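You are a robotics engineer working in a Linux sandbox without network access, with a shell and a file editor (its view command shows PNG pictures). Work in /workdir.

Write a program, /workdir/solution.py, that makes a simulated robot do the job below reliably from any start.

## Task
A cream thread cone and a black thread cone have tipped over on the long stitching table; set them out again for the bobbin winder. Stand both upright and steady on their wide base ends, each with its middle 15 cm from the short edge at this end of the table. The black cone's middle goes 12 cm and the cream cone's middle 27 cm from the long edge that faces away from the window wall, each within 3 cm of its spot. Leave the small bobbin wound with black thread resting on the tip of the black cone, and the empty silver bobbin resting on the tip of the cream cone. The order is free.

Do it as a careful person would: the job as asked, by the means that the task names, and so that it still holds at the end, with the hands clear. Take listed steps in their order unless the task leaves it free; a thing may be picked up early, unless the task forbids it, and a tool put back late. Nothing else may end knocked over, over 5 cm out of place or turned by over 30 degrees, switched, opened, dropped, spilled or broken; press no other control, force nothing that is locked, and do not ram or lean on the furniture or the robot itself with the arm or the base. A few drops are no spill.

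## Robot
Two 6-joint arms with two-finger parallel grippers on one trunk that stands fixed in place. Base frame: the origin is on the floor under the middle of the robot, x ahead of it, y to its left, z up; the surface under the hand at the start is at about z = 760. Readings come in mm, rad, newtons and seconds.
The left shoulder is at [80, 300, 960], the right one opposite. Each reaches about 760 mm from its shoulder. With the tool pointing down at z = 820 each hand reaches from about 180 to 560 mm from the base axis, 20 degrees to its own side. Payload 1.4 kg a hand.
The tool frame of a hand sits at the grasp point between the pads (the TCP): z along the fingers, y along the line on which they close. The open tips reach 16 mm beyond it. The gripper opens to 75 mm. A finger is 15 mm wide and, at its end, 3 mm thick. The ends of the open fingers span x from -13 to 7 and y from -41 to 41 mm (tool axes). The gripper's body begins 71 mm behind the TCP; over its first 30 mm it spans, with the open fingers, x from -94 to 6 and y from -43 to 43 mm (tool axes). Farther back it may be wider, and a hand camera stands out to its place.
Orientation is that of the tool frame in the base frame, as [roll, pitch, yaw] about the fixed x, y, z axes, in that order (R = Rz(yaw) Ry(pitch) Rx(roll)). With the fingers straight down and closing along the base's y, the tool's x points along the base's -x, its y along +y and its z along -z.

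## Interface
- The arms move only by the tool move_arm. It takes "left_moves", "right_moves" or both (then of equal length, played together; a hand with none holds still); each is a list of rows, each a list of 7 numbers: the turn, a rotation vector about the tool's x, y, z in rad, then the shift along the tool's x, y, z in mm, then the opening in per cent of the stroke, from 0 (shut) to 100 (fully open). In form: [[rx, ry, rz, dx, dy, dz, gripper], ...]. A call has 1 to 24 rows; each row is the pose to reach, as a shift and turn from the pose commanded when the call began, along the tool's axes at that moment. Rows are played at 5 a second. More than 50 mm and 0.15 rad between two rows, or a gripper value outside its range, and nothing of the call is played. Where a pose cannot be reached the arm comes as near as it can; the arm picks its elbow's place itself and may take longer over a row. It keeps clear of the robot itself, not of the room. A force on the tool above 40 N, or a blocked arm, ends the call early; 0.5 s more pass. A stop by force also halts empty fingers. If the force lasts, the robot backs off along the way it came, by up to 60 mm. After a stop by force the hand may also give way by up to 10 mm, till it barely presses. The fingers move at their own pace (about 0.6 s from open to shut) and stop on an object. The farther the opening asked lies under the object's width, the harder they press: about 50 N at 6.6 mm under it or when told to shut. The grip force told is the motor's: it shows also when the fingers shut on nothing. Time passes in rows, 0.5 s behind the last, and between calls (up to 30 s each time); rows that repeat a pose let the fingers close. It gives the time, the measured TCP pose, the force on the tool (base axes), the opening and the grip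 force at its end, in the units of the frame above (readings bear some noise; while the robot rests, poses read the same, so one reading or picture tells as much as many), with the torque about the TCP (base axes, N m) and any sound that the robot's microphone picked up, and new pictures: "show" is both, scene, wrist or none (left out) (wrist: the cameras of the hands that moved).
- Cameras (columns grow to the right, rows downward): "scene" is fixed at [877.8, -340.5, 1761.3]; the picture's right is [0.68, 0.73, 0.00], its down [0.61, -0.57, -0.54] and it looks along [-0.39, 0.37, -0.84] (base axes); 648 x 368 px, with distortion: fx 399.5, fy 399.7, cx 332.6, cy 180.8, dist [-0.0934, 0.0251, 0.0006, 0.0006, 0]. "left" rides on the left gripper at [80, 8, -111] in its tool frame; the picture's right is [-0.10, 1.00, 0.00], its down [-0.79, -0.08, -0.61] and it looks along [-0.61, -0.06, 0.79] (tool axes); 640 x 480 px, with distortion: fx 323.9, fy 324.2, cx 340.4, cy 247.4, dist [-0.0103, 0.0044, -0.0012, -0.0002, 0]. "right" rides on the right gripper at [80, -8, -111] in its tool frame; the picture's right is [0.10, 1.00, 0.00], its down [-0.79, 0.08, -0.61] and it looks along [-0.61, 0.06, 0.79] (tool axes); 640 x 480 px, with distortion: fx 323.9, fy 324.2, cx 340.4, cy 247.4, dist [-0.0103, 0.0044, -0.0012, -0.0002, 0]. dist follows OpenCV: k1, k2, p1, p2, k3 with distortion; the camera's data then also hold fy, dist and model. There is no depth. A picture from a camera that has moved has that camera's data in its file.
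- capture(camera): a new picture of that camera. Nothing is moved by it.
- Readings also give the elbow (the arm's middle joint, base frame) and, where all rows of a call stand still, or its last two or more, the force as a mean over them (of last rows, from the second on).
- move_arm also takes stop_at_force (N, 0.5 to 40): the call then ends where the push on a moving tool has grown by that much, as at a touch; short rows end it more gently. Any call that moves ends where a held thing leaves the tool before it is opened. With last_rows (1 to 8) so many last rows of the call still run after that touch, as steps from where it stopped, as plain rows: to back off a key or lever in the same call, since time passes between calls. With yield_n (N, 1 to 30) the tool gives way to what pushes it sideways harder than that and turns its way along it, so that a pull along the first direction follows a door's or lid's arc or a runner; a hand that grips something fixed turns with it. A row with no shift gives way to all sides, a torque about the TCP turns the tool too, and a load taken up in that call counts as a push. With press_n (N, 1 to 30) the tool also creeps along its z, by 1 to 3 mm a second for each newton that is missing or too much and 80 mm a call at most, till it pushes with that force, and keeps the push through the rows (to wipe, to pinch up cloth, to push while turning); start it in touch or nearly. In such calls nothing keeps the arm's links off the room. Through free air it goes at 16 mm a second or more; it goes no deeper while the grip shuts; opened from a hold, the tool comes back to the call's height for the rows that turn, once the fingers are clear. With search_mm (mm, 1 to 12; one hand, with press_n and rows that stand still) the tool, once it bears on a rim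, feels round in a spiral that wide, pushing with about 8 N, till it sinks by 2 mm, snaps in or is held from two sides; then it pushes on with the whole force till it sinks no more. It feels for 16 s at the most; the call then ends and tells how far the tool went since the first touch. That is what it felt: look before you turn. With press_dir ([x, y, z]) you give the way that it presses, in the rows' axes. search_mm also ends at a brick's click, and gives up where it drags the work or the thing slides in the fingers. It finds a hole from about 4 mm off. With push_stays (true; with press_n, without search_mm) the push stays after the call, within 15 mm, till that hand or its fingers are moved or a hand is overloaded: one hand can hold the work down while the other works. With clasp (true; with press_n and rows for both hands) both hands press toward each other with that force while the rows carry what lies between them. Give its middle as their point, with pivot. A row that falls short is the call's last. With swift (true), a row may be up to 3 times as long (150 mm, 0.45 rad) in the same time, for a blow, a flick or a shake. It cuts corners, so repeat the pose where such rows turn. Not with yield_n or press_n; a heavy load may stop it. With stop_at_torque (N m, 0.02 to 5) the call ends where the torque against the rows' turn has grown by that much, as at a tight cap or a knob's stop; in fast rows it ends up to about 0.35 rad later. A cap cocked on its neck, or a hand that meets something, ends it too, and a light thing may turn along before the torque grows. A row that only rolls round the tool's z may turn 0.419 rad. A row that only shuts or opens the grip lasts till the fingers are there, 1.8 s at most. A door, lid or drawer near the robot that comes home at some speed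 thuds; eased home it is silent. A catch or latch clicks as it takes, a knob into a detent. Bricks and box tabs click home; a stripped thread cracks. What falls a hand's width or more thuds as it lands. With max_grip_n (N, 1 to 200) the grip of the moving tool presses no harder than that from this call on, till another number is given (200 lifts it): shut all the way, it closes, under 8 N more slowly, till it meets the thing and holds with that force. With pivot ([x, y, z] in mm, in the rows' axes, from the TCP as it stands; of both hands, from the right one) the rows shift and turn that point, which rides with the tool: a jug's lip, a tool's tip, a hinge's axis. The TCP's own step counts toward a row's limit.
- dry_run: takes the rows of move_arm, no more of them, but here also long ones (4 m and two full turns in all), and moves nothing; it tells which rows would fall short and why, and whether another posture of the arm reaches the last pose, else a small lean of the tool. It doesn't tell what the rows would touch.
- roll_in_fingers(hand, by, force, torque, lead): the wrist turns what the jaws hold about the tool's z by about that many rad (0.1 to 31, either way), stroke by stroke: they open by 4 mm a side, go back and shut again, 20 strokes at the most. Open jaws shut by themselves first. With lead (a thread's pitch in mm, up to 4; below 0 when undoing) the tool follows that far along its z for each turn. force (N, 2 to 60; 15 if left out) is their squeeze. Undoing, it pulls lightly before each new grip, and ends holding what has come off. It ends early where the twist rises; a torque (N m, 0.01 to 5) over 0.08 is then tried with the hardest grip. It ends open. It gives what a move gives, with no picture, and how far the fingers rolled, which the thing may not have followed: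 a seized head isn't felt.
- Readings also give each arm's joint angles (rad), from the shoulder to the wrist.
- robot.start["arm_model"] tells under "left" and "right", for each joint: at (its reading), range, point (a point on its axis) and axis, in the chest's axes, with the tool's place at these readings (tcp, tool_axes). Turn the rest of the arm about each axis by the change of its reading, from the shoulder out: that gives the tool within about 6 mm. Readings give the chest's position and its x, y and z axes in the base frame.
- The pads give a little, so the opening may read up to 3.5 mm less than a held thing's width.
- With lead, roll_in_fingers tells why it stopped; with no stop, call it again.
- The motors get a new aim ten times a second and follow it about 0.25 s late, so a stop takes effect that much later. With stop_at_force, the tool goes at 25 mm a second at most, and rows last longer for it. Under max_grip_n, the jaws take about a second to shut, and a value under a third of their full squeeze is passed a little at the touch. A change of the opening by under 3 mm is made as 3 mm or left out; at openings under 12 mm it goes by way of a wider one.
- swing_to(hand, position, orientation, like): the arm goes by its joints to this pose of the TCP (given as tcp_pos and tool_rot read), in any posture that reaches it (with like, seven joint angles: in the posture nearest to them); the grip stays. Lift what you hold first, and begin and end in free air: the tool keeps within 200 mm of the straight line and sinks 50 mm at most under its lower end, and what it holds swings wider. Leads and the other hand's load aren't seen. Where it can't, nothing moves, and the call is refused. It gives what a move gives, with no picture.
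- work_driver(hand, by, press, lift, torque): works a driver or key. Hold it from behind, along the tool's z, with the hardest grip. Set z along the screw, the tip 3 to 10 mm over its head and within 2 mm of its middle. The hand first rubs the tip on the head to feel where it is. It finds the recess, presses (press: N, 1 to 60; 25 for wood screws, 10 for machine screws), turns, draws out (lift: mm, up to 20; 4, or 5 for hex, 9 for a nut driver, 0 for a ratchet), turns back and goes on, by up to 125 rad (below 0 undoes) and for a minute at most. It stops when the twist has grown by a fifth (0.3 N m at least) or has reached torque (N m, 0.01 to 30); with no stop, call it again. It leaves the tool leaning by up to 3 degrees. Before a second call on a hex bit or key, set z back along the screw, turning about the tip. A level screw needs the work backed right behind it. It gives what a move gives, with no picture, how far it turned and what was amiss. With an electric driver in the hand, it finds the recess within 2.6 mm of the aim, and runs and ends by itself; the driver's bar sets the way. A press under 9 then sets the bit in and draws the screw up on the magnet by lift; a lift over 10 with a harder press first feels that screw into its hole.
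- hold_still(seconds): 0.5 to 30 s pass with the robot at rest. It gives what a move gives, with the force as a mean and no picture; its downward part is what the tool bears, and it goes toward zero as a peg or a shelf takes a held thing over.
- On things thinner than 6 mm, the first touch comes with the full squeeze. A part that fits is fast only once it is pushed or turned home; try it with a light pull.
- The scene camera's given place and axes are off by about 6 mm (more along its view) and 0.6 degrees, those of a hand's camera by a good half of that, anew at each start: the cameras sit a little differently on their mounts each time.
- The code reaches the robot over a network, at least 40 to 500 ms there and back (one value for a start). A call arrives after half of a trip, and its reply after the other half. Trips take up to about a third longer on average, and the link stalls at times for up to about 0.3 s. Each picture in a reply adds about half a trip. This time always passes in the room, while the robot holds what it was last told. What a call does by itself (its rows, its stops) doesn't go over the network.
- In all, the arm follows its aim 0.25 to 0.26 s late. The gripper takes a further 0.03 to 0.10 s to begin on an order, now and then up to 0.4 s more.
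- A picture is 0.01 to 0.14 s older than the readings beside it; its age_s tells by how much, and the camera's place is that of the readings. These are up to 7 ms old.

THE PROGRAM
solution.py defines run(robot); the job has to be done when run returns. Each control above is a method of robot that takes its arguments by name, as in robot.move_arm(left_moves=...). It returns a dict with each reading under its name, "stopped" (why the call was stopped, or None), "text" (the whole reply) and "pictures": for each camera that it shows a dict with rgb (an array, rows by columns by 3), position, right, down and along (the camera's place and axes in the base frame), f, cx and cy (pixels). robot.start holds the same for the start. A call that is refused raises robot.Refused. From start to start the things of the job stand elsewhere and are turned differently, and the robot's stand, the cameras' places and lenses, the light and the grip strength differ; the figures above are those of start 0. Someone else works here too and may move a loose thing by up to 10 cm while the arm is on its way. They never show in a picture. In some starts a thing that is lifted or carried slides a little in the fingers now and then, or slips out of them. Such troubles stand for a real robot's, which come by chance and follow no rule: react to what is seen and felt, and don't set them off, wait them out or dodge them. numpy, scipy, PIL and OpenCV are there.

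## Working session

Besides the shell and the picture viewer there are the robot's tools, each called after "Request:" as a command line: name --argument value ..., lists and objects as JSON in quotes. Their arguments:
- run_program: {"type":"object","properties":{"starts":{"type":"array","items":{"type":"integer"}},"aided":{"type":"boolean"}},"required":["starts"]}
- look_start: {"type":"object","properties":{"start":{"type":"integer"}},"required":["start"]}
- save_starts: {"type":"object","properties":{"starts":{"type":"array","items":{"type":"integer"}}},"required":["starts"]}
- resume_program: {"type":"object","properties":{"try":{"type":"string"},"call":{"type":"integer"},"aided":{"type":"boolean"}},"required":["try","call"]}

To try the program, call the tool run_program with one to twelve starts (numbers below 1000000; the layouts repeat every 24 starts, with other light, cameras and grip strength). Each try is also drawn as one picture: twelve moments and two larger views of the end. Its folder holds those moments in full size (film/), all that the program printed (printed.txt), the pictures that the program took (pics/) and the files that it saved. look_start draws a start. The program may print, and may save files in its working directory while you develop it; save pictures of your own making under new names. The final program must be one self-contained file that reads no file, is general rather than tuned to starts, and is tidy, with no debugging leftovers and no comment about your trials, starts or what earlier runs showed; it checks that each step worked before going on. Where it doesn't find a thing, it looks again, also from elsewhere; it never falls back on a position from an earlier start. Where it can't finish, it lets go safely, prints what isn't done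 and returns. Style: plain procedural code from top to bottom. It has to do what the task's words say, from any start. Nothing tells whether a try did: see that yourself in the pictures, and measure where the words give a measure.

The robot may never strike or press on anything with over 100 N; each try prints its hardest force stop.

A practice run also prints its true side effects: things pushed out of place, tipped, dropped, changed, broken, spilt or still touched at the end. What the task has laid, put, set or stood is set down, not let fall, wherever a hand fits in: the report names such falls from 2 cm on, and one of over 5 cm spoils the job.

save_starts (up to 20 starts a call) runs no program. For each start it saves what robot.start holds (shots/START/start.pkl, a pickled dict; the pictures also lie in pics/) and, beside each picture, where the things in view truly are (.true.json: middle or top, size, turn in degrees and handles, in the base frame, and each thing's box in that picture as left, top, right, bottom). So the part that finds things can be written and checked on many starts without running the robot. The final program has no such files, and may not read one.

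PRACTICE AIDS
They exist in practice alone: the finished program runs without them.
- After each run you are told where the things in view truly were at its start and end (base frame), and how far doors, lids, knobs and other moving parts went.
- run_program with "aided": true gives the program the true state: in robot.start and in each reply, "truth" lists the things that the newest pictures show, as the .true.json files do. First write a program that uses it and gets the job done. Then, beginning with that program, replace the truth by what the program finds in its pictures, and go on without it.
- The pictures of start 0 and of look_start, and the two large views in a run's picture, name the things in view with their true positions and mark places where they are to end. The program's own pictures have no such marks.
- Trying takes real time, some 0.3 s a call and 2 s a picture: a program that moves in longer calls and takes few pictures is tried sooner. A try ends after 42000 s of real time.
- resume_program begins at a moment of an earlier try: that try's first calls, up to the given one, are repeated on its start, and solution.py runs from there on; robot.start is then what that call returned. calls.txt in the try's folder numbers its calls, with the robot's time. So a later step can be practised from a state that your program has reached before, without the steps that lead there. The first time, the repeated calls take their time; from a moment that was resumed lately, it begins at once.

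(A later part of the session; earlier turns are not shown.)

```bash
cd /workdir/runs; grep -v "  mv " 014_start97/log.txt | cut -c1-230 | sed 's/TRUE.*//' | sed -n 14,50p; echo; grep -v "  mv " 014_start96/log.txt | cut -c1-230 | sed 's/TRUE.*//' | grep -B8 -m1 "does not reach"
```

```text
[23|117] take_in -> (['cream', 'black', 'empty', 'wound'], 'clutter', 12, 'mounts', {'left': 0, 'right': 1})
[23|117] attend_to === black
[23|117] pick_up === black ['spot']
[23|117] plan_grasp -> black ['spot'] left cost -3.26 [613.3 110.7 776.8] head 2 lean 30 op 75.0 room 26
[35|169]   LOOK 4 left hover_over 
[35|172] cones_in -> (0.68 [637.5 110.2 793.5] ax [-99  -4 -10])black (0.62 [640.4  -3.7 797.3] ax [-99  -5 -10])cream
[35|172] bobbins_in -> (0.55 [599.5  63.5 760.7] ax [ -3   2 100])
[35|172] take_in -> (['black', 'cream', 'wound'], 'clutter', 3, 'mounts', {'left': 0, 'right': 1})
[35|172] plan_grasp -> black ['spot'] left cost -3.60 [623.6 109.7 795.2] head 2 lean 45 op 75.0 room 26
[40|198]   LOOK 5 left hover_over 
[40|198] sight -> (0.50 [598.5  63.4 765.6] ax [ -2   4 100]) moved [-1.  -0.1  4.9]
[40|199] sight -> (0.40 [640.6  -4.1 798.2] ax [-99  -5 -11]) moved [ 0.2 -0.4  0.9]
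[40|199] sight -> (0.60 [636.7 110.1 794.5] ax [-99  -3 -10]) moved [-0.8 -0.1  1. ]
[40|199] plan_grasp -> black ['spot'] left cost -3.70 [622.8 109.6 796.1] head 2 lean 45 op 75.0 room 24
[44|212]   LOOK 6 left reach_round 
[44|213] sight -> (0.60 [637.3 114.  793.5] ax [-99  -4 -11]) moved [ 0.6  3.9 -1. ]
[46|221]   LOOK 7 left reach_round 
[46|221] sight -> None [(0.61)]
[46|221] PRINT Setback: the black cone is not where it was.
[46|221] recover === 
[48|231] attend_to === cream
[48|231] pick_up === cream ['spot']
[48|231] plan_grasp -> cream ['spot'] left cost -3.60 [626.7  -4.8 799.7] head 3 lean 45 op 75.0 room 35
[51|243]   LOOK 8 left hover_over 
[51|246] cones_in -> (0.74 [632.6 106.5 791.2] ax [-99  -5 -10])black (0.67 [634.1  -7.3 797.2] ax [-99  -6  -9])cream
[51|246] bobbins_in -> (0.57 [595.6  66.5 762.3] ax [  1   5 100])
[51|246] take_in -> (['black', 'cream', 'wound'], 'clutter', 0, 'mounts', {'left': 0, 'right': 1})
[51|246] plan_grasp -> cream ['spot'] left cost -3.62 [620.2  -8.  798.9] head 3 lean 45 op 75.0 room 37
[56|268]   LOOK 9 left hover_over 
[56|268] sight -> None [(0.29), (0.28), (0.16)]
[56|269] sight -> (0.69 [638.3 111.3 786.7] ax [-99  -4 -11]) moved [ 5.7  4.8 -4.5]
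[56|269] sight -> (0.63 [635.7  -4.4 795.3] ax [-99  -6  -9]) moved [ 1.6  2.9 -1.9]
[56|269] plan_grasp -> cream ['spot'] left cost -3.72 [621.8  -5.3 797. ] head 4 lean 45 op 75.0 room 35
[58|279]   LOOK 10 left reach_round 
[58|279] sight -> (0.62 [636.8  -3.  794.4] ax [-99  -6 -10]) moved [ 1.1  1.4 -1. ]
[60|287]   LOOK 11 left reach_round 
[60|287] sight -> None [(0.67)]

[94|458] take_in -> (['black', 'cream'], 'clutter', 4, 'mounts', {'left': 0, 'right': 4})
[94|458] plan_grasp -> cream ['spot'] right cost -3.54 [612.6 -63.8 782.5] head 5 lean 30 op 75.0 room 41
[100|480]   LOOK 17 right hover_over 
[100|480] sight -> (0.68 [626.4  53.4 767.6] ax [-100   -9   -3]) moved [5.1 2.8 0.1]
[100|481] sight -> (0.66 [631.4 -60.7 778.9] ax [-100   -9   -2]) moved [ 4.9  1.9 -0.8]
[100|481] plan_grasp -> cream ['spot'] right cost -3.58 [617.5 -61.9 781.7] head 5 lean 30 op 75.0 room 41
[103|492]   LOOK 18 right reach_round 
[103|492] sight -> (0.63 [635.7 -55.5 779.3] ax [-100   -9   -2]) moved [4.2 5.2 0.3]
[103|492] PRINT Setback: the right arm does not reach.
```

```bash
cd /workdir/dev; ls; cat build.sh; cat p0_head.py p1_motion.py
```

```text
base0.py
build.sh
conefits.pkl
dbg.py
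e1.py
e2.py
e3.py
e4.py
kin0.py
mont.py
off.py
old1
p0_head.py
p1_motion.py
p2_vision.py
p3_find.py
p4_job.py
show.py
sv.py
t1.py
t10.py
t11.py
t2.py
t20.py
t21.py
t22.py
t23.py
t24.py
t25.py
t26.py
t27.py
t28.py
t29.py
t3.py
t30.py
t31.py
t4.py
t5.py
t6.py
t7.py
t8.py
t9.py
v0.py
x1.py
#!/bin/bash
cd /workdir/dev
if [ "$1" = final ]; then cat p0_head.py p1_motion.py p2_vision.py p3_find.py p4_job.py > ../solution.py
else cat p0_head.py p1_motion.py p2_vision.py p3_find.py p4_job.py dbg.py > ../solution.py; fi
python3 -m py_compile ../solution.py && wc -l ../solution.py; rm -rf ../__pycache__
"""Stand two tipped thread cones on their spots and rest a bobbin on the tip of each.

Lengths are in mm and angles in rad, in the robot's base frame unless said otherwise.
"""
from itertools import product
from types import SimpleNamespace

import cv2
import numpy as np
from scipy import ndimage
from scipy.spatial.distance import cdist
from scipy.spatial.transform import Rotation

UP = np.array([0.0, 0.0, 1.0])
TABLE_Z = 760.0
TABLE_WIDTH = 600.0

# Places on the table: distance from the short edge, distance from the long edge away from the window.
SPOTS = {"black": (150.0, 120.0), "cream": (150.0, 270.0)}
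RAIL_POST = (100.0, 557.0)
RAIL_HEIGHT = 450.0
CONE_OF = {"wound": "black", "empty": "cream"}
TITLES = {"black": "black cone", "cream": "cream cone", "wound": "wound bobbin", "empty": "empty bobbin"}

# Outlines of the round things: (height above the middle, radius), from the foot to the top.
CONE = np.array([(-62.5, 32.7), (-57.5, 32.2), (45.5, 22.2), (51.5, 10.8), (62.5, 10.8)])
SOME_BOBBIN = np.array([(-5.75, 12.4), (5.75, 12.4)])
BOBBINS = {
    "wound": np.array([(-5.5, 11.85), (5.5, 11.85)]),
    "empty": np.array([(-6.0, 12.9), (-4.8, 12.9), (-4.8, 4.0), (4.8, 4.0), (4.8, 12.9), (6.0, 12.9)]),
}
LYING_TILT = np.radians(96.0)
LYING_HEIGHT = 27.0
BOBBIN_IN_TOOL = np.array([1.0, 0.0, 11.0])
BETWEEN_BOBBINS = 23.9  # held, the wound bobbin reads narrower than this and the empty one wider

# The least share of an outline that has to lie on a picture's edges: for a find, where a thing is expected,
# and in the scene camera's picture.
FIRST_MATCH = 0.44
NEXT_MATCH = 0.36
SCENE_MATCH = 0.3

LOOKING_SIDES = (0.2, 0.8, -0.5)  # headings; the window's glare is least in the first
WIDE_LOOKS = (110.0, 280.0, 420.0)  # distances from the short edge
MOST_ATTEMPTS = 8

SIDE = {"left": 1.0, "right": -1.0}
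OTHER_HAND = {"left": "right", "right": "left"}
STROKE = 75.0
JOINT_LOW = np.array([-1.6, -0.9, 0.42, -1.48, -1.3, -1.98])
JOINT_HIGH = np.array([1.6, 2.0, 2.85, 1.48, 1.3, 1.98])
JOINT_FRICTION = np.array([0.004, 0.011, 0.009, 0.005, 0.007, 0.005])

# A round thing has a shape, a centre and an axis; one that was fitted to a picture also has a score and a merit.
Thing = SimpleNamespace


class Setback(Exception):
    """A step did not work; the robot has to look again before it goes on."""


# ---------------------------------------------------------------- geometry of the arms

def unit(v):
    return v / np.maximum(np.linalg.norm(v, axis=-1, keepdims=True), 1e-9)


def level_distance(a, b):
    return np.linalg.norm((a - b)[..., :2], axis=-1)


def turn(axis, angle):
    """The rotation about the x, y or z axis."""
    i, j = {"x": (1, 2), "y": (2, 0), "z": (0, 1)}[axis]
    matrix = np.eye(3)
    matrix[i, i] = matrix[j, j] = np.cos(angle)
    matrix[j, i] = np.sin(angle)
    matrix[i, j] = -matrix[j, i]
    return matrix


def tool_axes(heading, lean):
    """Fingers down, their tips leaning towards the heading; the jaws close along a level line."""
    return turn("z", heading) @ turn("y", np.pi - lean)


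def heading_of(axes):
    return np.arctan2(-axes[0, 1], axes[1, 1])


def arm_foot(hand):
    return np.array([60.0, 300.0 * SIDE[hand], 960.0])


def bearing(hand, place):
    return np.arctan2(place[1] - arm_foot(hand)[1], place[0] - arm_foot(hand)[0])


def arm_points(hand, q):
    """Shoulder, elbow, end of the forearm, wrist motor and TCP, and the tool's axes, at these joint angles."""
    swing = turn("z", q[0])
    pitch = swing @ turn("y", q[1] + q[2] + q[3])
    axes = pitch @ turn("x", q[4]) @ turn("z", q[5])
    shoulder = arm_foot(hand) + swing @ [20.0, 0.0, 0.0]
    elbow = shoulder + swing @ turn("y", q[1]) @ [0.0, 0.0, 264.0]
    forearm = elbow + swing @ turn("y", q[1] + q[2]) @ [-60.0, 0.0, 245.0]
    wrist = forearm + pitch @ [0.0, 0.0, 74.0]
    return shoulder, elbow, forearm, wrist + pitch @ [-55.0, 0.0, 0.0], wrist + axes @ [44.0, 0.0, 166.3], axes


def pose_at(hand, q):
    return arm_points(hand, q)[-2:]


def joints_for(hand, place, axes):
    """Joint angles for a pose of the tool; a pose that is too far gives the stretched arm."""
    wrist = place - axes @ [44.0, 0.0, 166.3] - arm_foot(hand)
    swing = np.arctan2(wrist[1], wrist[0])
    rest = turn("z", -swing) @ axes
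    pitch = np.arctan2(rest[0, 2], rest[2, 2]) % (2 * np.pi)
    out = np.hypot(wrist[0], wrist[1]) - 20.0 - 74.0 * np.sin(pitch)
    up = wrist[2] - 74.0 * np.cos(pitch)
    upper, fore = 264.0, np.hypot(60.0, 245.0)
    bend = np.arccos(np.clip((out ** 2 + up ** 2 - upper ** 2 - fore ** 2) / (2 * upper * fore), -1, 1))
    shoulder = np.arctan2(out, up) - np.arctan2(fore * np.sin(bend), upper + fore * np.cos(bend))
    elbow = bend + np.arctan2(60.0, 245.0)
    return np.array([swing, shoulder, elbow, pitch - shoulder - elbow,
                     -np.arcsin(np.clip(rest[1, 2], -1, 1)), np.arctan2(rest[1, 0], rest[1, 1])])


def in_range(q, spare=0.0):
    return bool(np.all(q >= JOINT_LOW + spare) and np.all(q <= JOINT_HIGH - spare))


# ---------------------------------------------------------------- clearance; every body is a set of balls (x, y, z, r)

FINGER_BALLS = np.array([(4, 1.5, 13, 3), (-6, 1.5, 13, 3), (1, 3, -4, 6), (-14, 3, -4, 6), (-4, 8, -27, 11),
                         (-28, 8, -29, 11), (-9, 14, -54, 16), (-44, 14, -58, 16), (-78, 14, -64, 16)])
HAND_BALLS = np.array([(-20, 22, -86, 27), (-20, -22, -86, 27), (-68, 22, -86, 27), (-68, -22, -86, 27),
                       (-44, 0, -125, 34), (-44, 0, -166, 36), (10, 0, -111, 12), (45, 0, -111, 14),
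                       (84, 0, -114, 23)])
CROSSBAR_BALLS = np.array([(122, y, 830, 55) for y in range(-420, 421, 35)])


def balls(centres, radius):
    centres = np.atleast_2d(centres)
    return np.column_stack([centres, np.broadcast_to(radius, len(centres))])


def thing_balls(thing):
    if thing.shape is CONE:
        return balls(thing.centre + np.outer([-50, -25, 5, 32, 53], thing.axis), [34, 30, 27, 24, 13])
    return balls(thing.centre - 6.0 * thing.axis, 14.0)


def hand_balls(place, axes, opening):
    finger = FINGER_BALLS + [0, opening / 2, 0, 0]
    parts = np.vstack([finger, finger * [1, -1, 1, 1], HAND_BALLS])
    return balls(place + parts[:, :3] @ axes.T, parts[:, 3])


def arm_balls(hand, q, opening):
    shoulder, elbow, forearm, motor, place, axes = arm_points(hand, q)
    links = np.vstack([np.linspace(shoulder, elbow, 6), np.linspace(elbow, forearm, 8)[1:], motor])
    return np.vstack([hand_balls(place, axes, opening), balls(links, 42.0)])


def gap(some, others):
    if len(others) == 0:
        return np.inf
    return (cdist(some[:, :3], others[:, :3]) - some[:, 3:] - others[:, 3]).min()


def placed(thing, place, axes):
    """A thing given in the tool's frame, as it lies in the base frame."""
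    return Thing(shape=thing.shape, centre=place + axes @ thing.centre, axis=axes @ thing.axis)


def in_tool(thing, place, axes):
    return placed(thing, -axes.T @ place, axes.T)


def lowest(thing):
    slope = np.hypot(thing.axis[0], thing.axis[1])
    return thing.centre[2] + np.min(thing.shape[:, 0] * thing.axis[2] - thing.shape[:, 1] * slope)


def on_table(job, along, across, height=0.0):
    return job.corner + np.stack(np.broadcast_arrays(along, across, height), -1) @ job.table_axes


def table_margin(job, places):
    """How far inside the table's edges these places lie."""
    along, across, _ = np.moveaxis((places - job.corner) @ job.table_axes.T, -1, 0)
    return np.minimum(along, np.minimum(across, TABLE_WIDTH - across))


def spot(job, name):
    """Where the middle of this cone is to stand."""
    return on_table(job, *SPOTS[name], CONE[-1, 0])


def stands(thing):
    return thing.axis[2] > 0.9


def seat_on(cone):
    """Where the middle of a bobbin is when it rests on this cone's tip."""
    return cone.centre + (CONE[-1, 0] + 5.8) * cone.axis


def obstacles(job, hand, but=()):
    """All that this arm has to keep off: the trunk, the other arm at its rest, the clutter and the job's things."""
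    other = OTHER_HAND[hand]
    return np.vstack([CROSSBAR_BALLS, arm_balls(other, joints_for(other, *rest_pose(job, other)), STROKE),
                      *job.clutter.values(),
                      *(thing_balls(thing) for name, thing in job.things.items() if name not in but)])


def clearance(job, hand, q, opening, around, load=None):
    """The least distance of the arm and its load from the table, the rail, its own upper arm and the balls around."""
    body = arm_balls(hand, q, opening)
    fingers = 2 * len(FINGER_BALLS)
    gripper, links = np.split(body, [fingers + len(HAND_BALLS)])
    if load is not None:
        gripper = np.vstack([gripper, thing_balls(placed(load, *pose_at(hand, q)))])
    return min(np.min(body[fingers:, 2] - body[fingers:, 3]) - TABLE_Z, gap(np.vstack([gripper, links]), around),
               gap(gripper, job.rail), gap(links, job.rail) - 22.0, gap(gripper, links[:6]) - 15.0)


def room_at(job, hand, places, axes, opening, around, load=None):
    """The least clearance with the tool at these places; -inf where the arm does not reach."""
    postures = [joints_for(hand, place, axes) for place in places]
    if not all(in_range(q, 0.04) for q in postures):
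        return -np.inf
    return min(clearance(job, hand, q, opening, around, load) for q in postures)


def effort(job, hand, place, axes):
    """A cost for going to a pose from the present one."""
    return 0.3 * np.abs(joints_for(hand, place, axes) - joints_for(hand, *job.aim[hand])).max()


# ---------------------------------------------------------------- moving

def read_pose(job, hand):
    return (np.array(job.reply[hand + "_tcp_pos"]),
            Rotation.from_euler("xyz", job.reply[hand + "_tool_rot"]).as_matrix())


def take_new_aim(job, hand):
    """After a call that ended early the commanded pose is unknown: command the present one afresh."""
    place, axes = read_pose(job, hand)
    job.aim[hand] = (place, axes)
    try:
        job.reply = job.robot.swing_to(hand=hand, position=place.tolist(), orientation=job.reply[hand + "_tool_rot"],
                                       like=job.reply[hand + "_joint angles"])
    except job.robot.Refused:
        job.reply = job.robot.hold_still(seconds=0.5)


def follow(job, hand, poses, pace=30.0, **options):
    """Move the tool through these poses, by at most pace mm a row."""
    steps = [job.aim[hand]]
    for place, axes in poses:
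        start, start_axes = steps[-1]
        spin = Rotation.from_matrix(start_axes.T @ axes).as_rotvec()
        count = int(max(np.linalg.norm(place - start) / pace, np.linalg.norm(spin) / 0.13)) + 1
        steps += [(start + (place - start) * share, start_axes @ Rotation.from_rotvec(spin * share).as_matrix())
                  for share in np.arange(1, count + 1) / count]
    for first in range(1, len(steps), 24):
        start, start_axes = job.aim[hand]
        part = steps[first:first + 24]
        rows = [np.r_[Rotation.from_matrix(start_axes.T @ axes).as_rotvec(), start_axes.T @ (place - start),
                      100.0 * job.opening[hand] / STROKE].tolist() for place, axes in part]
        job.reply = job.robot.move_arm(**{hand + "_moves": rows}, **options)
        job.aim[hand] = part[-1]
        if job.reply["stopped"] or "out of reach" in job.reply["text"]:
            reason = job.reply["stopped"] or "out of reach"
            take_new_aim(job, hand)
            raise Setback(f"the {hand} arm stopped: {reason}")


def against_friction(hand, q_from, q_to, lead=JOINT_FRICTION):
    """The command that brings the sticky joints from one posture right up to another."""
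    return pose_at(hand, q_to + lead * np.clip((q_to - q_from) / 0.003, -1, 1))


def glide(job, hand, place, axes, pace=12.0, within=None):
    """A straight move; with `within` it is corrected till the reading is that near."""
    goal = joints_for(hand, place, axes)
    if not in_range(goal, -0.035):
        raise Setback(f"the {hand} arm does not reach")
    q = joints_for(hand, *read_pose(job, hand))
    follow(job, hand, [against_friction(hand, q, goal)], pace)
    for _ in range(4):
        if within is None or np.linalg.norm(read_pose(job, hand)[0] - place) < within:
            break
        q = joints_for(hand, *read_pose(job, hand))
        strain = (joints_for(hand, *job.aim[hand]) - q) * np.sign(goal - q)
        lead = np.clip(strain, 0.4 * JOINT_FRICTION, 2.0 * JOINT_FRICTION)
        follow(job, hand, [against_friction(hand, q, goal, lead)], pace)


def height_over_table(job, hand, q):
    place, axes = pose_at(hand, q)
    body = hand_balls(place, axes, job.opening[hand])
    low = np.min(body[:, 2] - body[:, 3])
    if job.load[hand] is not None:
        low = min(low, lowest(placed(job.load[hand], place, axes)))
    return low - TABLE_Z


def route(job, hand, start, goal, around):
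    """Postures from start to goal that keep clear, no higher over the table than is needed."""
    def room(q):
        return clearance(job, hand, q, job.opening[hand], around, job.load[hand])

    def at_height(q, height):
        for _ in range(3):
            radius = np.linalg.norm((pose_at(hand, q)[0] - arm_foot(hand))[:2])
            q = q - np.array([0, 1, 0, 0, 0, 0]) * (height - height_over_table(job, hand, q)) / radius
        return q

    def between(a, b):
        length = np.linalg.norm(pose_at(hand, a)[0] - pose_at(hand, b)[0])
        return list(np.linspace(a, b, int(max(length / 24.0, np.abs(a - b).max() / 0.11)) + 2)[1:])

    wanted = min(22.0, room(start) - 2.0, room(goal) - 2.0)
    ends = [height_over_table(job, hand, q) for q in (start, goal)]
    drawn_in = (start + goal) / 2 + [0, -0.4, 0.4, 0, 0, 0]
    tried = []
    for vias in ([start, goal], [start, np.clip(drawn_in, JOINT_LOW, JOINT_HIGH), goal]):
        line = [start] + [q for a, b in zip(vias, vias[1:]) for q in between(a, b)]
        for level in (0.0, 45.0, 85.0, 120.0, 160.0, 200.0):
            heights = np.maximum(np.linspace(*ends, len(line)), level)
            middle = [at_height(q, height) for q, height in zip(line, heights)]
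            path = between(start, middle[0])[:-1] + middle + between(middle[-1], goal)
            least = min(room(q) if in_range(q, -0.05) else -np.inf for q in path)
            if least >= wanted:
                return path
            tried.append((least, path))
    least, path = max(tried, key=lambda entry: entry[0])
    if least < min(wanted, 6.0) - 2.0:
        raise Setback(f"no clear way for the {hand} arm")
    return path


def travel(job, hand, place, axes, but=()):
    """Bring the tool to a pose in free air, round or over what is in the way."""
    goal = joints_for(hand, place, axes)
    if not in_range(goal):
        raise Setback(f"the {hand} arm does not reach")
    start = np.clip(joints_for(hand, *job.aim[hand]), JOINT_LOW - 0.04, JOINT_HIGH + 0.04)
    path = route(job, hand, start, goal, obstacles(job, hand, but))
    last = against_friction(hand, path[max(len(path) - 4, 0)], goal)
    follow(job, hand, [pose_at(hand, q) for q in path[:-1]] + [last], pace=40.0)


def set_fingers(job, hand, opening, **options):
    job.opening[hand] = opening
    follow(job, hand, [job.aim[hand]] * 2, **options)


def relax(job, hand):
    """Command the pose that the tool has, so that it neither presses nor springs when it lets go."""
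    follow(job, hand, [read_pose(job, hand)])


def touch_down(job, hand, place, axes):
    """Lower the tool to a pose and on in small steps, till the soft arm stays behind because it touches."""
    height = np.inf
    for depth in (3.0, 9.0, 15.0, 21.0, 27.0):
        glide(job, hand, place - depth * UP, axes, pace=7.0)
        before, height = height, read_pose(job, hand)[0][2]
        if height > max(before - 2.0, place[2] - depth + 5.0):
            return
    raise Setback("nothing was there to bear on")


def rise(job, hand, height):
    """Go straight up, as far towards this height as the arm reaches."""
    place, axes = read_pose(job, hand)
    while height > 5.0 and not in_range(joints_for(hand, place + height * UP, axes), -0.03):
        height -= 5.0
    glide(job, hand, place + height * UP, axes)


def rest_pose(job, hand):
    """Drawn back out of the scene camera's view of the table."""
    return job.rest[hand], tool_axes(bearing(hand, job.rest[hand]), 0.0)


def park(job, hand, shift=np.zeros(3)):
    place, axes = rest_pose(job, hand)
    if np.linalg.norm(job.aim[hand][0] - place - shift) > 20.0:
        travel(job, hand, place + shift, axes)


def park_both(job):
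    for hand in SIDE:
        park(job, hand)


def make_way(job, hand):
    """One arm works at a time."""
    park(job, OTHER_HAND[hand])
```

```bash
cd /workdir/dev; cat p2_vision.py
```

```text
# ---------------------------------------------------------------- pictures

FINGER_CORNERS = np.array([(7, 0, 16), (7, 3, 16), (-9, 0, 16), (-17, 0, 0), (7, 0, -71), (7, 30, -52), (7, 30, -71),
                           (-94, 0, -66), (-94, 30, -66)])
BODY_CORNERS = np.array([(x, y, z) for x in (7, -94) for y in (-48, 48) for z in (-62, -101)])
FINGER_END = np.array([(6, 0.5, 16), (6, 3.2, 16), (6, 7.6, -10), (-4.2, 0.5, 16), (-20.3, 0, 0)])
EDGE_NORMALS = np.float32([(np.cos(angle), np.sin(angle)) for angle in np.arange(12) * np.pi / 12])


def project(view, points):
    """Pixel columns and rows of points; those behind the camera land far outside the picture."""
    seen = (points - view.position) @ view.axes.T
    depth = np.maximum(seen[..., 2], 1e-3)
    x, y = np.clip(seen[..., 0] / depth, -3, 3), np.clip(seen[..., 1] / depth, -3, 3)
    k1, k2, p1, p2, k3 = view.dist
    r2 = np.minimum(x * x + y * y, 2.0)
    radial = 1 + r2 * (k1 + r2 * (k2 + r2 * k3))
    bent = np.stack([x * radial + 2 * p1 * x * y + p2 * (r2 + 2 * x * x),
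                     y * radial + 2 * p2 * x * y + p1 * (r2 + 2 * y * y)], -1)
    return view.middle + view.focal * bent


def pixels_per_mm(view, points):
    return view.focal[0] / np.maximum((points - view.position) @ view.axes[2], 1.0)


def in_picture(view, pixels, border=2):
    return np.all((pixels >= border) & (pixels < np.array(view.rgb.shape[1::-1]) - 1 - border), axis=-1)


def sample(image, pixels):
    """Values of an image between its pixels."""
    if image.ndim == 3:
        return np.stack([sample(image[..., k], pixels) for k in range(image.shape[2])], -1)
    return ndimage.map_coordinates(image, [pixels[..., 1], pixels[..., 0]], output=float, order=1, mode="nearest")


def cover(view, bodies):
    """Mark the parts of a picture that these balls hide."""
    for ball in bodies:
        sight = ball[:3] - view.position
        if sight @ view.axes[2] > ball[3]:
            across = unit(np.cross(sight, view.axes[1]))
            angles = np.linspace(0, 2 * np.pi, 16, endpoint=False)[:, None]
            rim = ball[:3] + ball[3] * (np.cos(angles) * across + np.sin(angles) * np.cross(unit(sight), across))
            cv2.fillConvexPoly(view.hidden, np.round(project(view, rim)).astype(np.int32), 1)


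def sharp_edges(rgb):
    """The gradient at sharp edges, in units of the picture's grain; soft shadows are left out."""
    def gradient(sigma):
        smooth = cv2.GaussianBlur(rgb.astype(np.float32), (0, 0), sigma)
        return np.stack([cv2.Scharr(smooth, -1, 1, 0), cv2.Scharr(smooth, -1, 0, 1)], -1) / 32.0

    def brightness_and_tint(g):
        return np.stack([g.mean(2), (g[:, :, 1] - g[:, :, 2]) / 2, (g[:, :, 1] - g[:, :, 0]) / 2], 2)

    fine, coarse = brightness_and_tint(gradient(0.8)), brightness_and_tint(gradient(2.6))
    size = np.linalg.norm(fine, axis=-1) + 1e-6
    sharp = np.clip(size - np.sum(fine * coarse, -1) / size, 0, size)
    bright = rgb.mean(2) > 0.6 * np.percentile(rgb, 90)
    grain = 0.6 + 1.5 * np.median(size[bright], axis=0)
    edges = fine * (sharp / size / grain)[..., None]
    best = np.argmax(sharp / grain, axis=2)[..., None, None]
    return np.take_along_axis(edges, best, 2)[:, :, 0]


def make_view(picture):
    rgb = np.asarray(picture["rgb"])
    return SimpleNamespace(
        rgb=rgb, edges=sharp_edges(rgb), hidden=np.zeros(rgb.shape[:2], np.uint8), hand=None,
        position=np.array(picture["position"], float), dist=picture.get("dist", np.zeros(5)),
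        axes=np.array([picture["right"], picture["down"], picture["along"]], float),
        focal=np.array([picture["f"], picture.get("fy", picture["f"])]),
        middle=np.array([picture["cx"], picture["cy"]]))


def mount_error(view, place, axes, opening):
    """How far a hand's camera sits from its given place, as the fingertips in its picture tell; else None."""
    grey = view.rgb.mean(2).astype(np.float32)
    slopes, misses = [], []
    for side in (1, -1):
        corners = place + ((FINGER_END + [0, opening / 2, 0]) * [1, side, 1]) @ axes.T
        pixels = project(view, corners)
        left, top = np.round(pixels[0]).astype(int) - [16, 8]
        wedge = np.full((256, 256), 255, np.uint8)
        cv2.fillConvexPoly(wedge, cv2.convexHull(((pixels - [left, top] + 0.5) * 8).astype(np.int32)), 0)
        wedge = cv2.resize(wedge.astype(np.float32), (32, 32), interpolation=cv2.INTER_AREA)
        likeness = cv2.matchTemplate(grey[top - 30:top + 62, left - 30:left + 62],
                                     cv2.GaussianBlur(wedge, (0, 0), 0.7), cv2.TM_CCOEFF_NORMED)
        _, best, _, where = cv2.minMaxLoc(cv2.resize(likeness, None, fx=5, fy=5, interpolation=cv2.INTER_CUBIC))
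        if best < 0.9:
            return None
        slopes.append((project(view, corners[0] - axes.T) - pixels[0]).T)
        misses.append((np.array(where) - 2) / 5 - 30)
    error, residue = np.linalg.lstsq(np.vstack(slopes), np.hstack(misses), rcond=None)[:2]
    return error if residue[0] < 5.0 else None


def look(job, camera):
    """A new picture, in which what the robot and the rail hide is marked."""
    view = make_view(job.robot.capture(camera=camera)["pictures"][camera])
    if camera == "scene":
        view.position = view.position + job.scene_shift
    for hand in SIDE:
        place, axes = read_pose(job, hand)
        opening = job.reply[hand + "_opening"]
        if hand == camera:
            error = mount_error(view, place, axes, opening) if job.load[hand] is None else None
            job.mount_errors[hand] += [] if error is None else [error]
            view.position = view.position + axes @ np.median(job.mount_errors[hand] or [np.zeros(3)], axis=0)
            view.hand = place
            finger = FINGER_CORNERS + [0, opening / 2, 0]
            for corners in (finger, finger * [1, -1, 1], BODY_CORNERS):
                pixels = np.round(project(view, place + corners @ axes.T)).astype(np.int32)
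                cv2.fillConvexPoly(view.hidden, cv2.convexHull(pixels), 1)
        else:
            cover(view, arm_balls(hand, joints_for(hand, place, axes), opening))
    cover(view, job.rail - [0, 0, 0, 8])
    view.hidden = cv2.dilate(view.hidden, np.ones((5, 5), np.uint8))
    return view


# ---------------------------------------------------------------- fitting round things to the edges in a picture

def outline(view, thing):
    """Points on the visible rims and sides of a round thing, and the direction of the edge at each."""
    heights, radii = thing.shape.T
    spacing = radii.max() / 6.5
    sight = view.position - thing.centre
    towards = unit(sight - (sight @ thing.axis) * thing.axis)
    frame = np.array([towards, np.cross(thing.axis, towards), thing.axis])
    eye = frame @ sight
    face_out, face_up = np.r_[0, np.diff(heights), 0], np.r_[-1, -np.diff(radii), 1]
    points, tangents = [], []
    for k, (height, radius) in enumerate(thing.shape):
        angles = np.linspace(0, 2 * np.pi, int(2 * np.pi * np.sqrt(radius * radii.max()) / spacing), endpoint=False)
        facing = [face_out[j] * (eye[0] * np.cos(angles) - radius) + face_up[j] * (eye[2] - height) > 0
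                  for j in (k, k + 1)]
        convex = face_out[k] * face_up[k + 1] > face_up[k] * face_out[k + 1]
        angles = angles[facing[0] | facing[1] if convex else facing[0] & facing[1]]
        points.append(np.column_stack([radius * np.cos(angles), radius * np.sin(angles), 0 * angles + height]))
        tangents.append(np.column_stack([-np.sin(angles), np.cos(angles), 0 * angles]))
        if face_out[k + 1] > 2 * spacing:
            graze = (radius - face_up[k + 1] * (eye[2] - height) / face_out[k + 1]) / max(eye[0], 1e-6)
            for side in (-1, 1) if abs(graze) < 1 else ():
                ends = np.column_stack([np.outer(radii[k:k + 2], [graze, side * np.sqrt(1 - graze ** 2)]),
                                        heights[k:k + 2]])
                line = np.linspace(*ends, int(1.5 * face_out[k + 1] / spacing) + 2)[1:-1]
                points.append(line)
                tangents.append(np.tile(unit(ends[1] - ends[0]), (len(line), 1)))
    points, tangents = np.vstack(points), np.vstack(tangents)
    cuts = np.linspace(heights[0], heights[-1], 20)[1:-1]
    cut_heights, cut_radii = np.r_[heights, cuts], np.r_[radii, np.interp(cuts, heights, radii)]
    rays = eye - points
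    share = (cut_heights - points[:, 2:]) / (rays[:, 2:] + 1e-9)
    off_axis = np.hypot(points[:, :1] + share * rays[:, :1], points[:, 1:2] + share * rays[:, 1:2])
    free = ~np.any((share > 1e-6) & (share < 1) & (off_axis < cut_radii - 0.15), axis=1)
    return thing.centre + points[free] @ frame, tangents[free] @ frame


def outline_in_picture(view, thing):
    """The points of an outline, their pixels, the normals there and the share of the outline's length at each."""
    points, tangents = outline(view, thing)
    pixels = project(view, points)
    along = project(view, points + 0.2 * tangents) - pixels
    lengths = np.linalg.norm(along, axis=1) / pixels_per_mm(view, points)
    return points, pixels, unit(along)[:, ::-1] * [1, -1], lengths / (lengths.sum() + 1e-9)


def edge_match(edges, normals):
    """From 0 to 1: how clearly there is an edge across these normals."""
    power = edges[..., 0] ** 2 + edges[..., 1] ** 2 + 1e-6
    aligned = (edges[..., 0] * normals[..., 0] + edges[..., 1] * normals[..., 1]) ** 2 / power
    return power / (1 + power) * (aligned ** 2) ** 2


def refine(view, start, guess, loose):
    """Shift and tilt a thing till its outline lies on the picture's edges, and score the match.

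    loose tells how far it may be from the guess: shifts along and turns about x, y and z.
    """
    change = np.r_[start.centre - guess.centre, np.cross(guess.axis, start.axis)]
    thing = start
    first_reach = np.clip(0.13 * guess.shape[:, 1].max() * pixels_per_mm(view, guess.centre), 2.0, 8.0)
    for reach in np.geomspace(first_reach, 1.3, 7):
        points, pixels, normals, shares = outline_in_picture(view, thing)
        shown = in_picture(view, pixels) & (sample(view.hidden, pixels) == 0)
        if shown.sum() < 12:
            return Thing(shape=guess.shape, centre=guess.centre, axis=guess.axis, score=0.0, merit=-1.0)
        points, pixels, normals, shares = points[shown], pixels[shown], normals[shown], shares[shown]
        offsets = np.arange(-np.ceil(2 * reach), np.ceil(2 * reach) + 1)
        edges = sample(view.edges, pixels[:, None] + offsets[:, None] * normals[:, None])
        across = np.abs(np.sum(edges * normals[:, None], -1))
        before, peak, after = across[:, :-2], across[:, 1:-1], across[:, 2:]
        places = offsets[1:-1] + 0.5 * (after - before) / np.maximum(2 * peak - before - after, 1e-6)
        match = edge_match(edges, normals[:, None])[:, 1:-1] * (peak >= before) * (peak > after)
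        match *= np.exp(-0.5 * (places / reach) ** 2)
        best = np.arange(len(points)), match.argmax(1)
        miss, weight = np.where(match[best] > 0, places[best], 0.0), match[best]
        moves = np.array([np.broadcast_to(e, points.shape) for e in np.eye(3)]
                         + [np.cross(e, points - thing.centre) for e in np.eye(3)])
        slopes = 1e3 * np.sum((project(view, points + 1e-3 * moves) - pixels) * normals, -1).T
        stiffness = 3.0 / np.square(loose)
        change = change + np.linalg.solve(slopes.T @ (weight[:, None] * slopes) + np.diag(stiffness),
                                          slopes.T @ (weight * miss) - stiffness * change)
        thing = Thing(shape=guess.shape, centre=guess.centre + change[:3],
                      axis=Rotation.from_rotvec(change[3:]).apply(guess.axis))
    facing = np.square(normals @ EDGE_NORMALS.T) * shares[:, None]
    on_average, at_worst = weight @ shares / shares.sum(), np.min(weight @ facing / (facing.sum(0) + 1e-6))
    thing.score = (on_average + at_worst) / 2 * min(shares.sum() / 0.75, 1.0)
    thing.merit = thing.score - 0.01 * np.sum(np.square(change / loose))
    return thing


def fit(view, guess, loose):
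    """Refine from the guess, then again from jolted copies of the best fit, which escape a false hold."""
    best = refine(view, guess, guess, loose)
    size = guess.shape[:, 1].max()
    for count, jolt in enumerate(np.random.default_rng(0).normal(size=(12, 7))):
        if count >= 2 and best.score < 0.18:
            break
        sight = unit(best.centre - view.position)
        centre = best.centre + 0.07 * size * jolt[:3] + sight * jolt[3] * min(loose[2], 12.0)
        axis = Rotation.from_rotvec(jolt[4:] * np.minimum(loose[3:], 0.05)).apply(unit(best.axis + 0.3 * guess.axis))
        again = refine(view, Thing(shape=guess.shape, centre=centre, axis=axis), guess, loose)
        best = max(best, again, key=lambda thing: thing.merit)
    return best


def edge_maps(view, reach):
    """For each direction, how near each pixel is to such an edge; the picture gets a blank frame."""
    disc = cv2.getStructuringElement(cv2.MORPH_ELLIPSE, (2 * reach + 1, 2 * reach + 1))
    maps = [edge_match(view.edges, normal) * (view.hidden == 0) for normal in EDGE_NORMALS]
    maps = np.array([cv2.GaussianBlur(cv2.dilate(m, disc), (0, 0), 0.6 * reach) for m in maps])
    return np.pad(maps - 0.8 * maps.mean(0), ((0, 0), (1, 1), (1, 1)))


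def search(view, shape, centres, axes, step, count, loose=None):
    """The best fits of a shape among all these centres (step mm apart) and axes, the best first."""
    plain = (np.linalg.norm(view.edges, axis=-1) < 1.5) | (view.hidden > 0)
    to_edge = sample(cv2.distanceTransform(plain.astype(np.uint8), cv2.DIST_L2, 3), project(view, centres))
    centres = centres[in_picture(view, project(view, centres), -30)
                      & ((centres - view.position) @ view.axes[2] > 70.0)
                      & (to_edge < 1.2 * shape[:, 1].max() * pixels_per_mm(view, centres))]
    if len(centres) == 0:
        return []
    cell = max(40.0, 0.17 * np.linalg.norm(centres - view.position, axis=1).min())
    _, cell_of = np.unique(np.floor(centres / cell), axis=0, return_inverse=True)
    maps, scores, best_axes = {}, np.full(len(centres), -1.0), np.zeros((len(centres), 3))
    for index in range(cell_of.max() + 1):
        members = np.flatnonzero(cell_of.ravel() == index)
        middle = centres[members].mean(0)
        reach = int(np.clip(round(0.55 * step * pixels_per_mm(view, middle)), 1, 5))
        if reach not in maps:
            maps[reach] = edge_maps(view, reach)
        shifts = project(view, centres[members]) - project(view, middle)
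        for axis in axes:
            _, pixels, normals, shares = outline_in_picture(view, Thing(shape=shape, centre=middle, axis=axis))
            bins = np.abs(normals @ EDGE_NORMALS.T).argmax(1)
            columns = np.clip(pixels[:, 0] + shifts[:, :1] + 1.5, 0, view.rgb.shape[1] + 1).astype(int)
            rows = np.clip(pixels[:, 1] + shifts[:, 1:] + 1.5, 0, view.rgb.shape[0] + 1).astype(int)
            score = maps[reach][bins, rows, columns] @ shares
            better = score > scores[members]
            scores[members[better]], best_axes[members[better]] = score[better], axis
    found = []
    while len(found) < count and scores.max() > 0.05:
        best = scores.argmax()
        guess = Thing(shape=shape, centre=centres[best], axis=best_axes[best])
        found.append(fit(view, guess, looseness(view, guess.centre) if loose is None else loose))
        scores[np.linalg.norm(centres - centres[best], axis=1) < 0.6 * shape[:, 1].max()] = -1.0
    return sorted(found, key=lambda thing: -thing.merit)


def looseness(view, centre):
    """How far a thing that rests at a known height may seem shifted and turned; a hand's camera is less sure."""
    if view.hand is None:
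        return np.array([15.0, 15.0, 1.5, 0.015, 0.015, 0.2])
    return np.array([15.0, 15.0, 4.0 + 0.03 * np.linalg.norm(centre - view.hand), 0.05, 0.05, 0.2])


def grid_round(centre, radius, step, plane=np.eye(3)[:2]):
    line = np.arange(-(radius // step), radius // step + 1) * step
    shifts = np.array(list(product(line, line)))
    return centre + shifts[np.linalg.norm(shifts, axis=1) <= radius] @ plane


def at_height_on_ray(view, point, height):
    """The place at this height that a picture shows at the same pixel as this point."""
    ray = point - view.position
    return view.position + ray * (height - view.position[2]) / ray[2]


def lying_axis(heading):
    """The axis of a lying cone whose base lies towards the heading, as seen from its tip."""
    return turn("z", heading) @ turn("y", -LYING_TILT) @ UP
```

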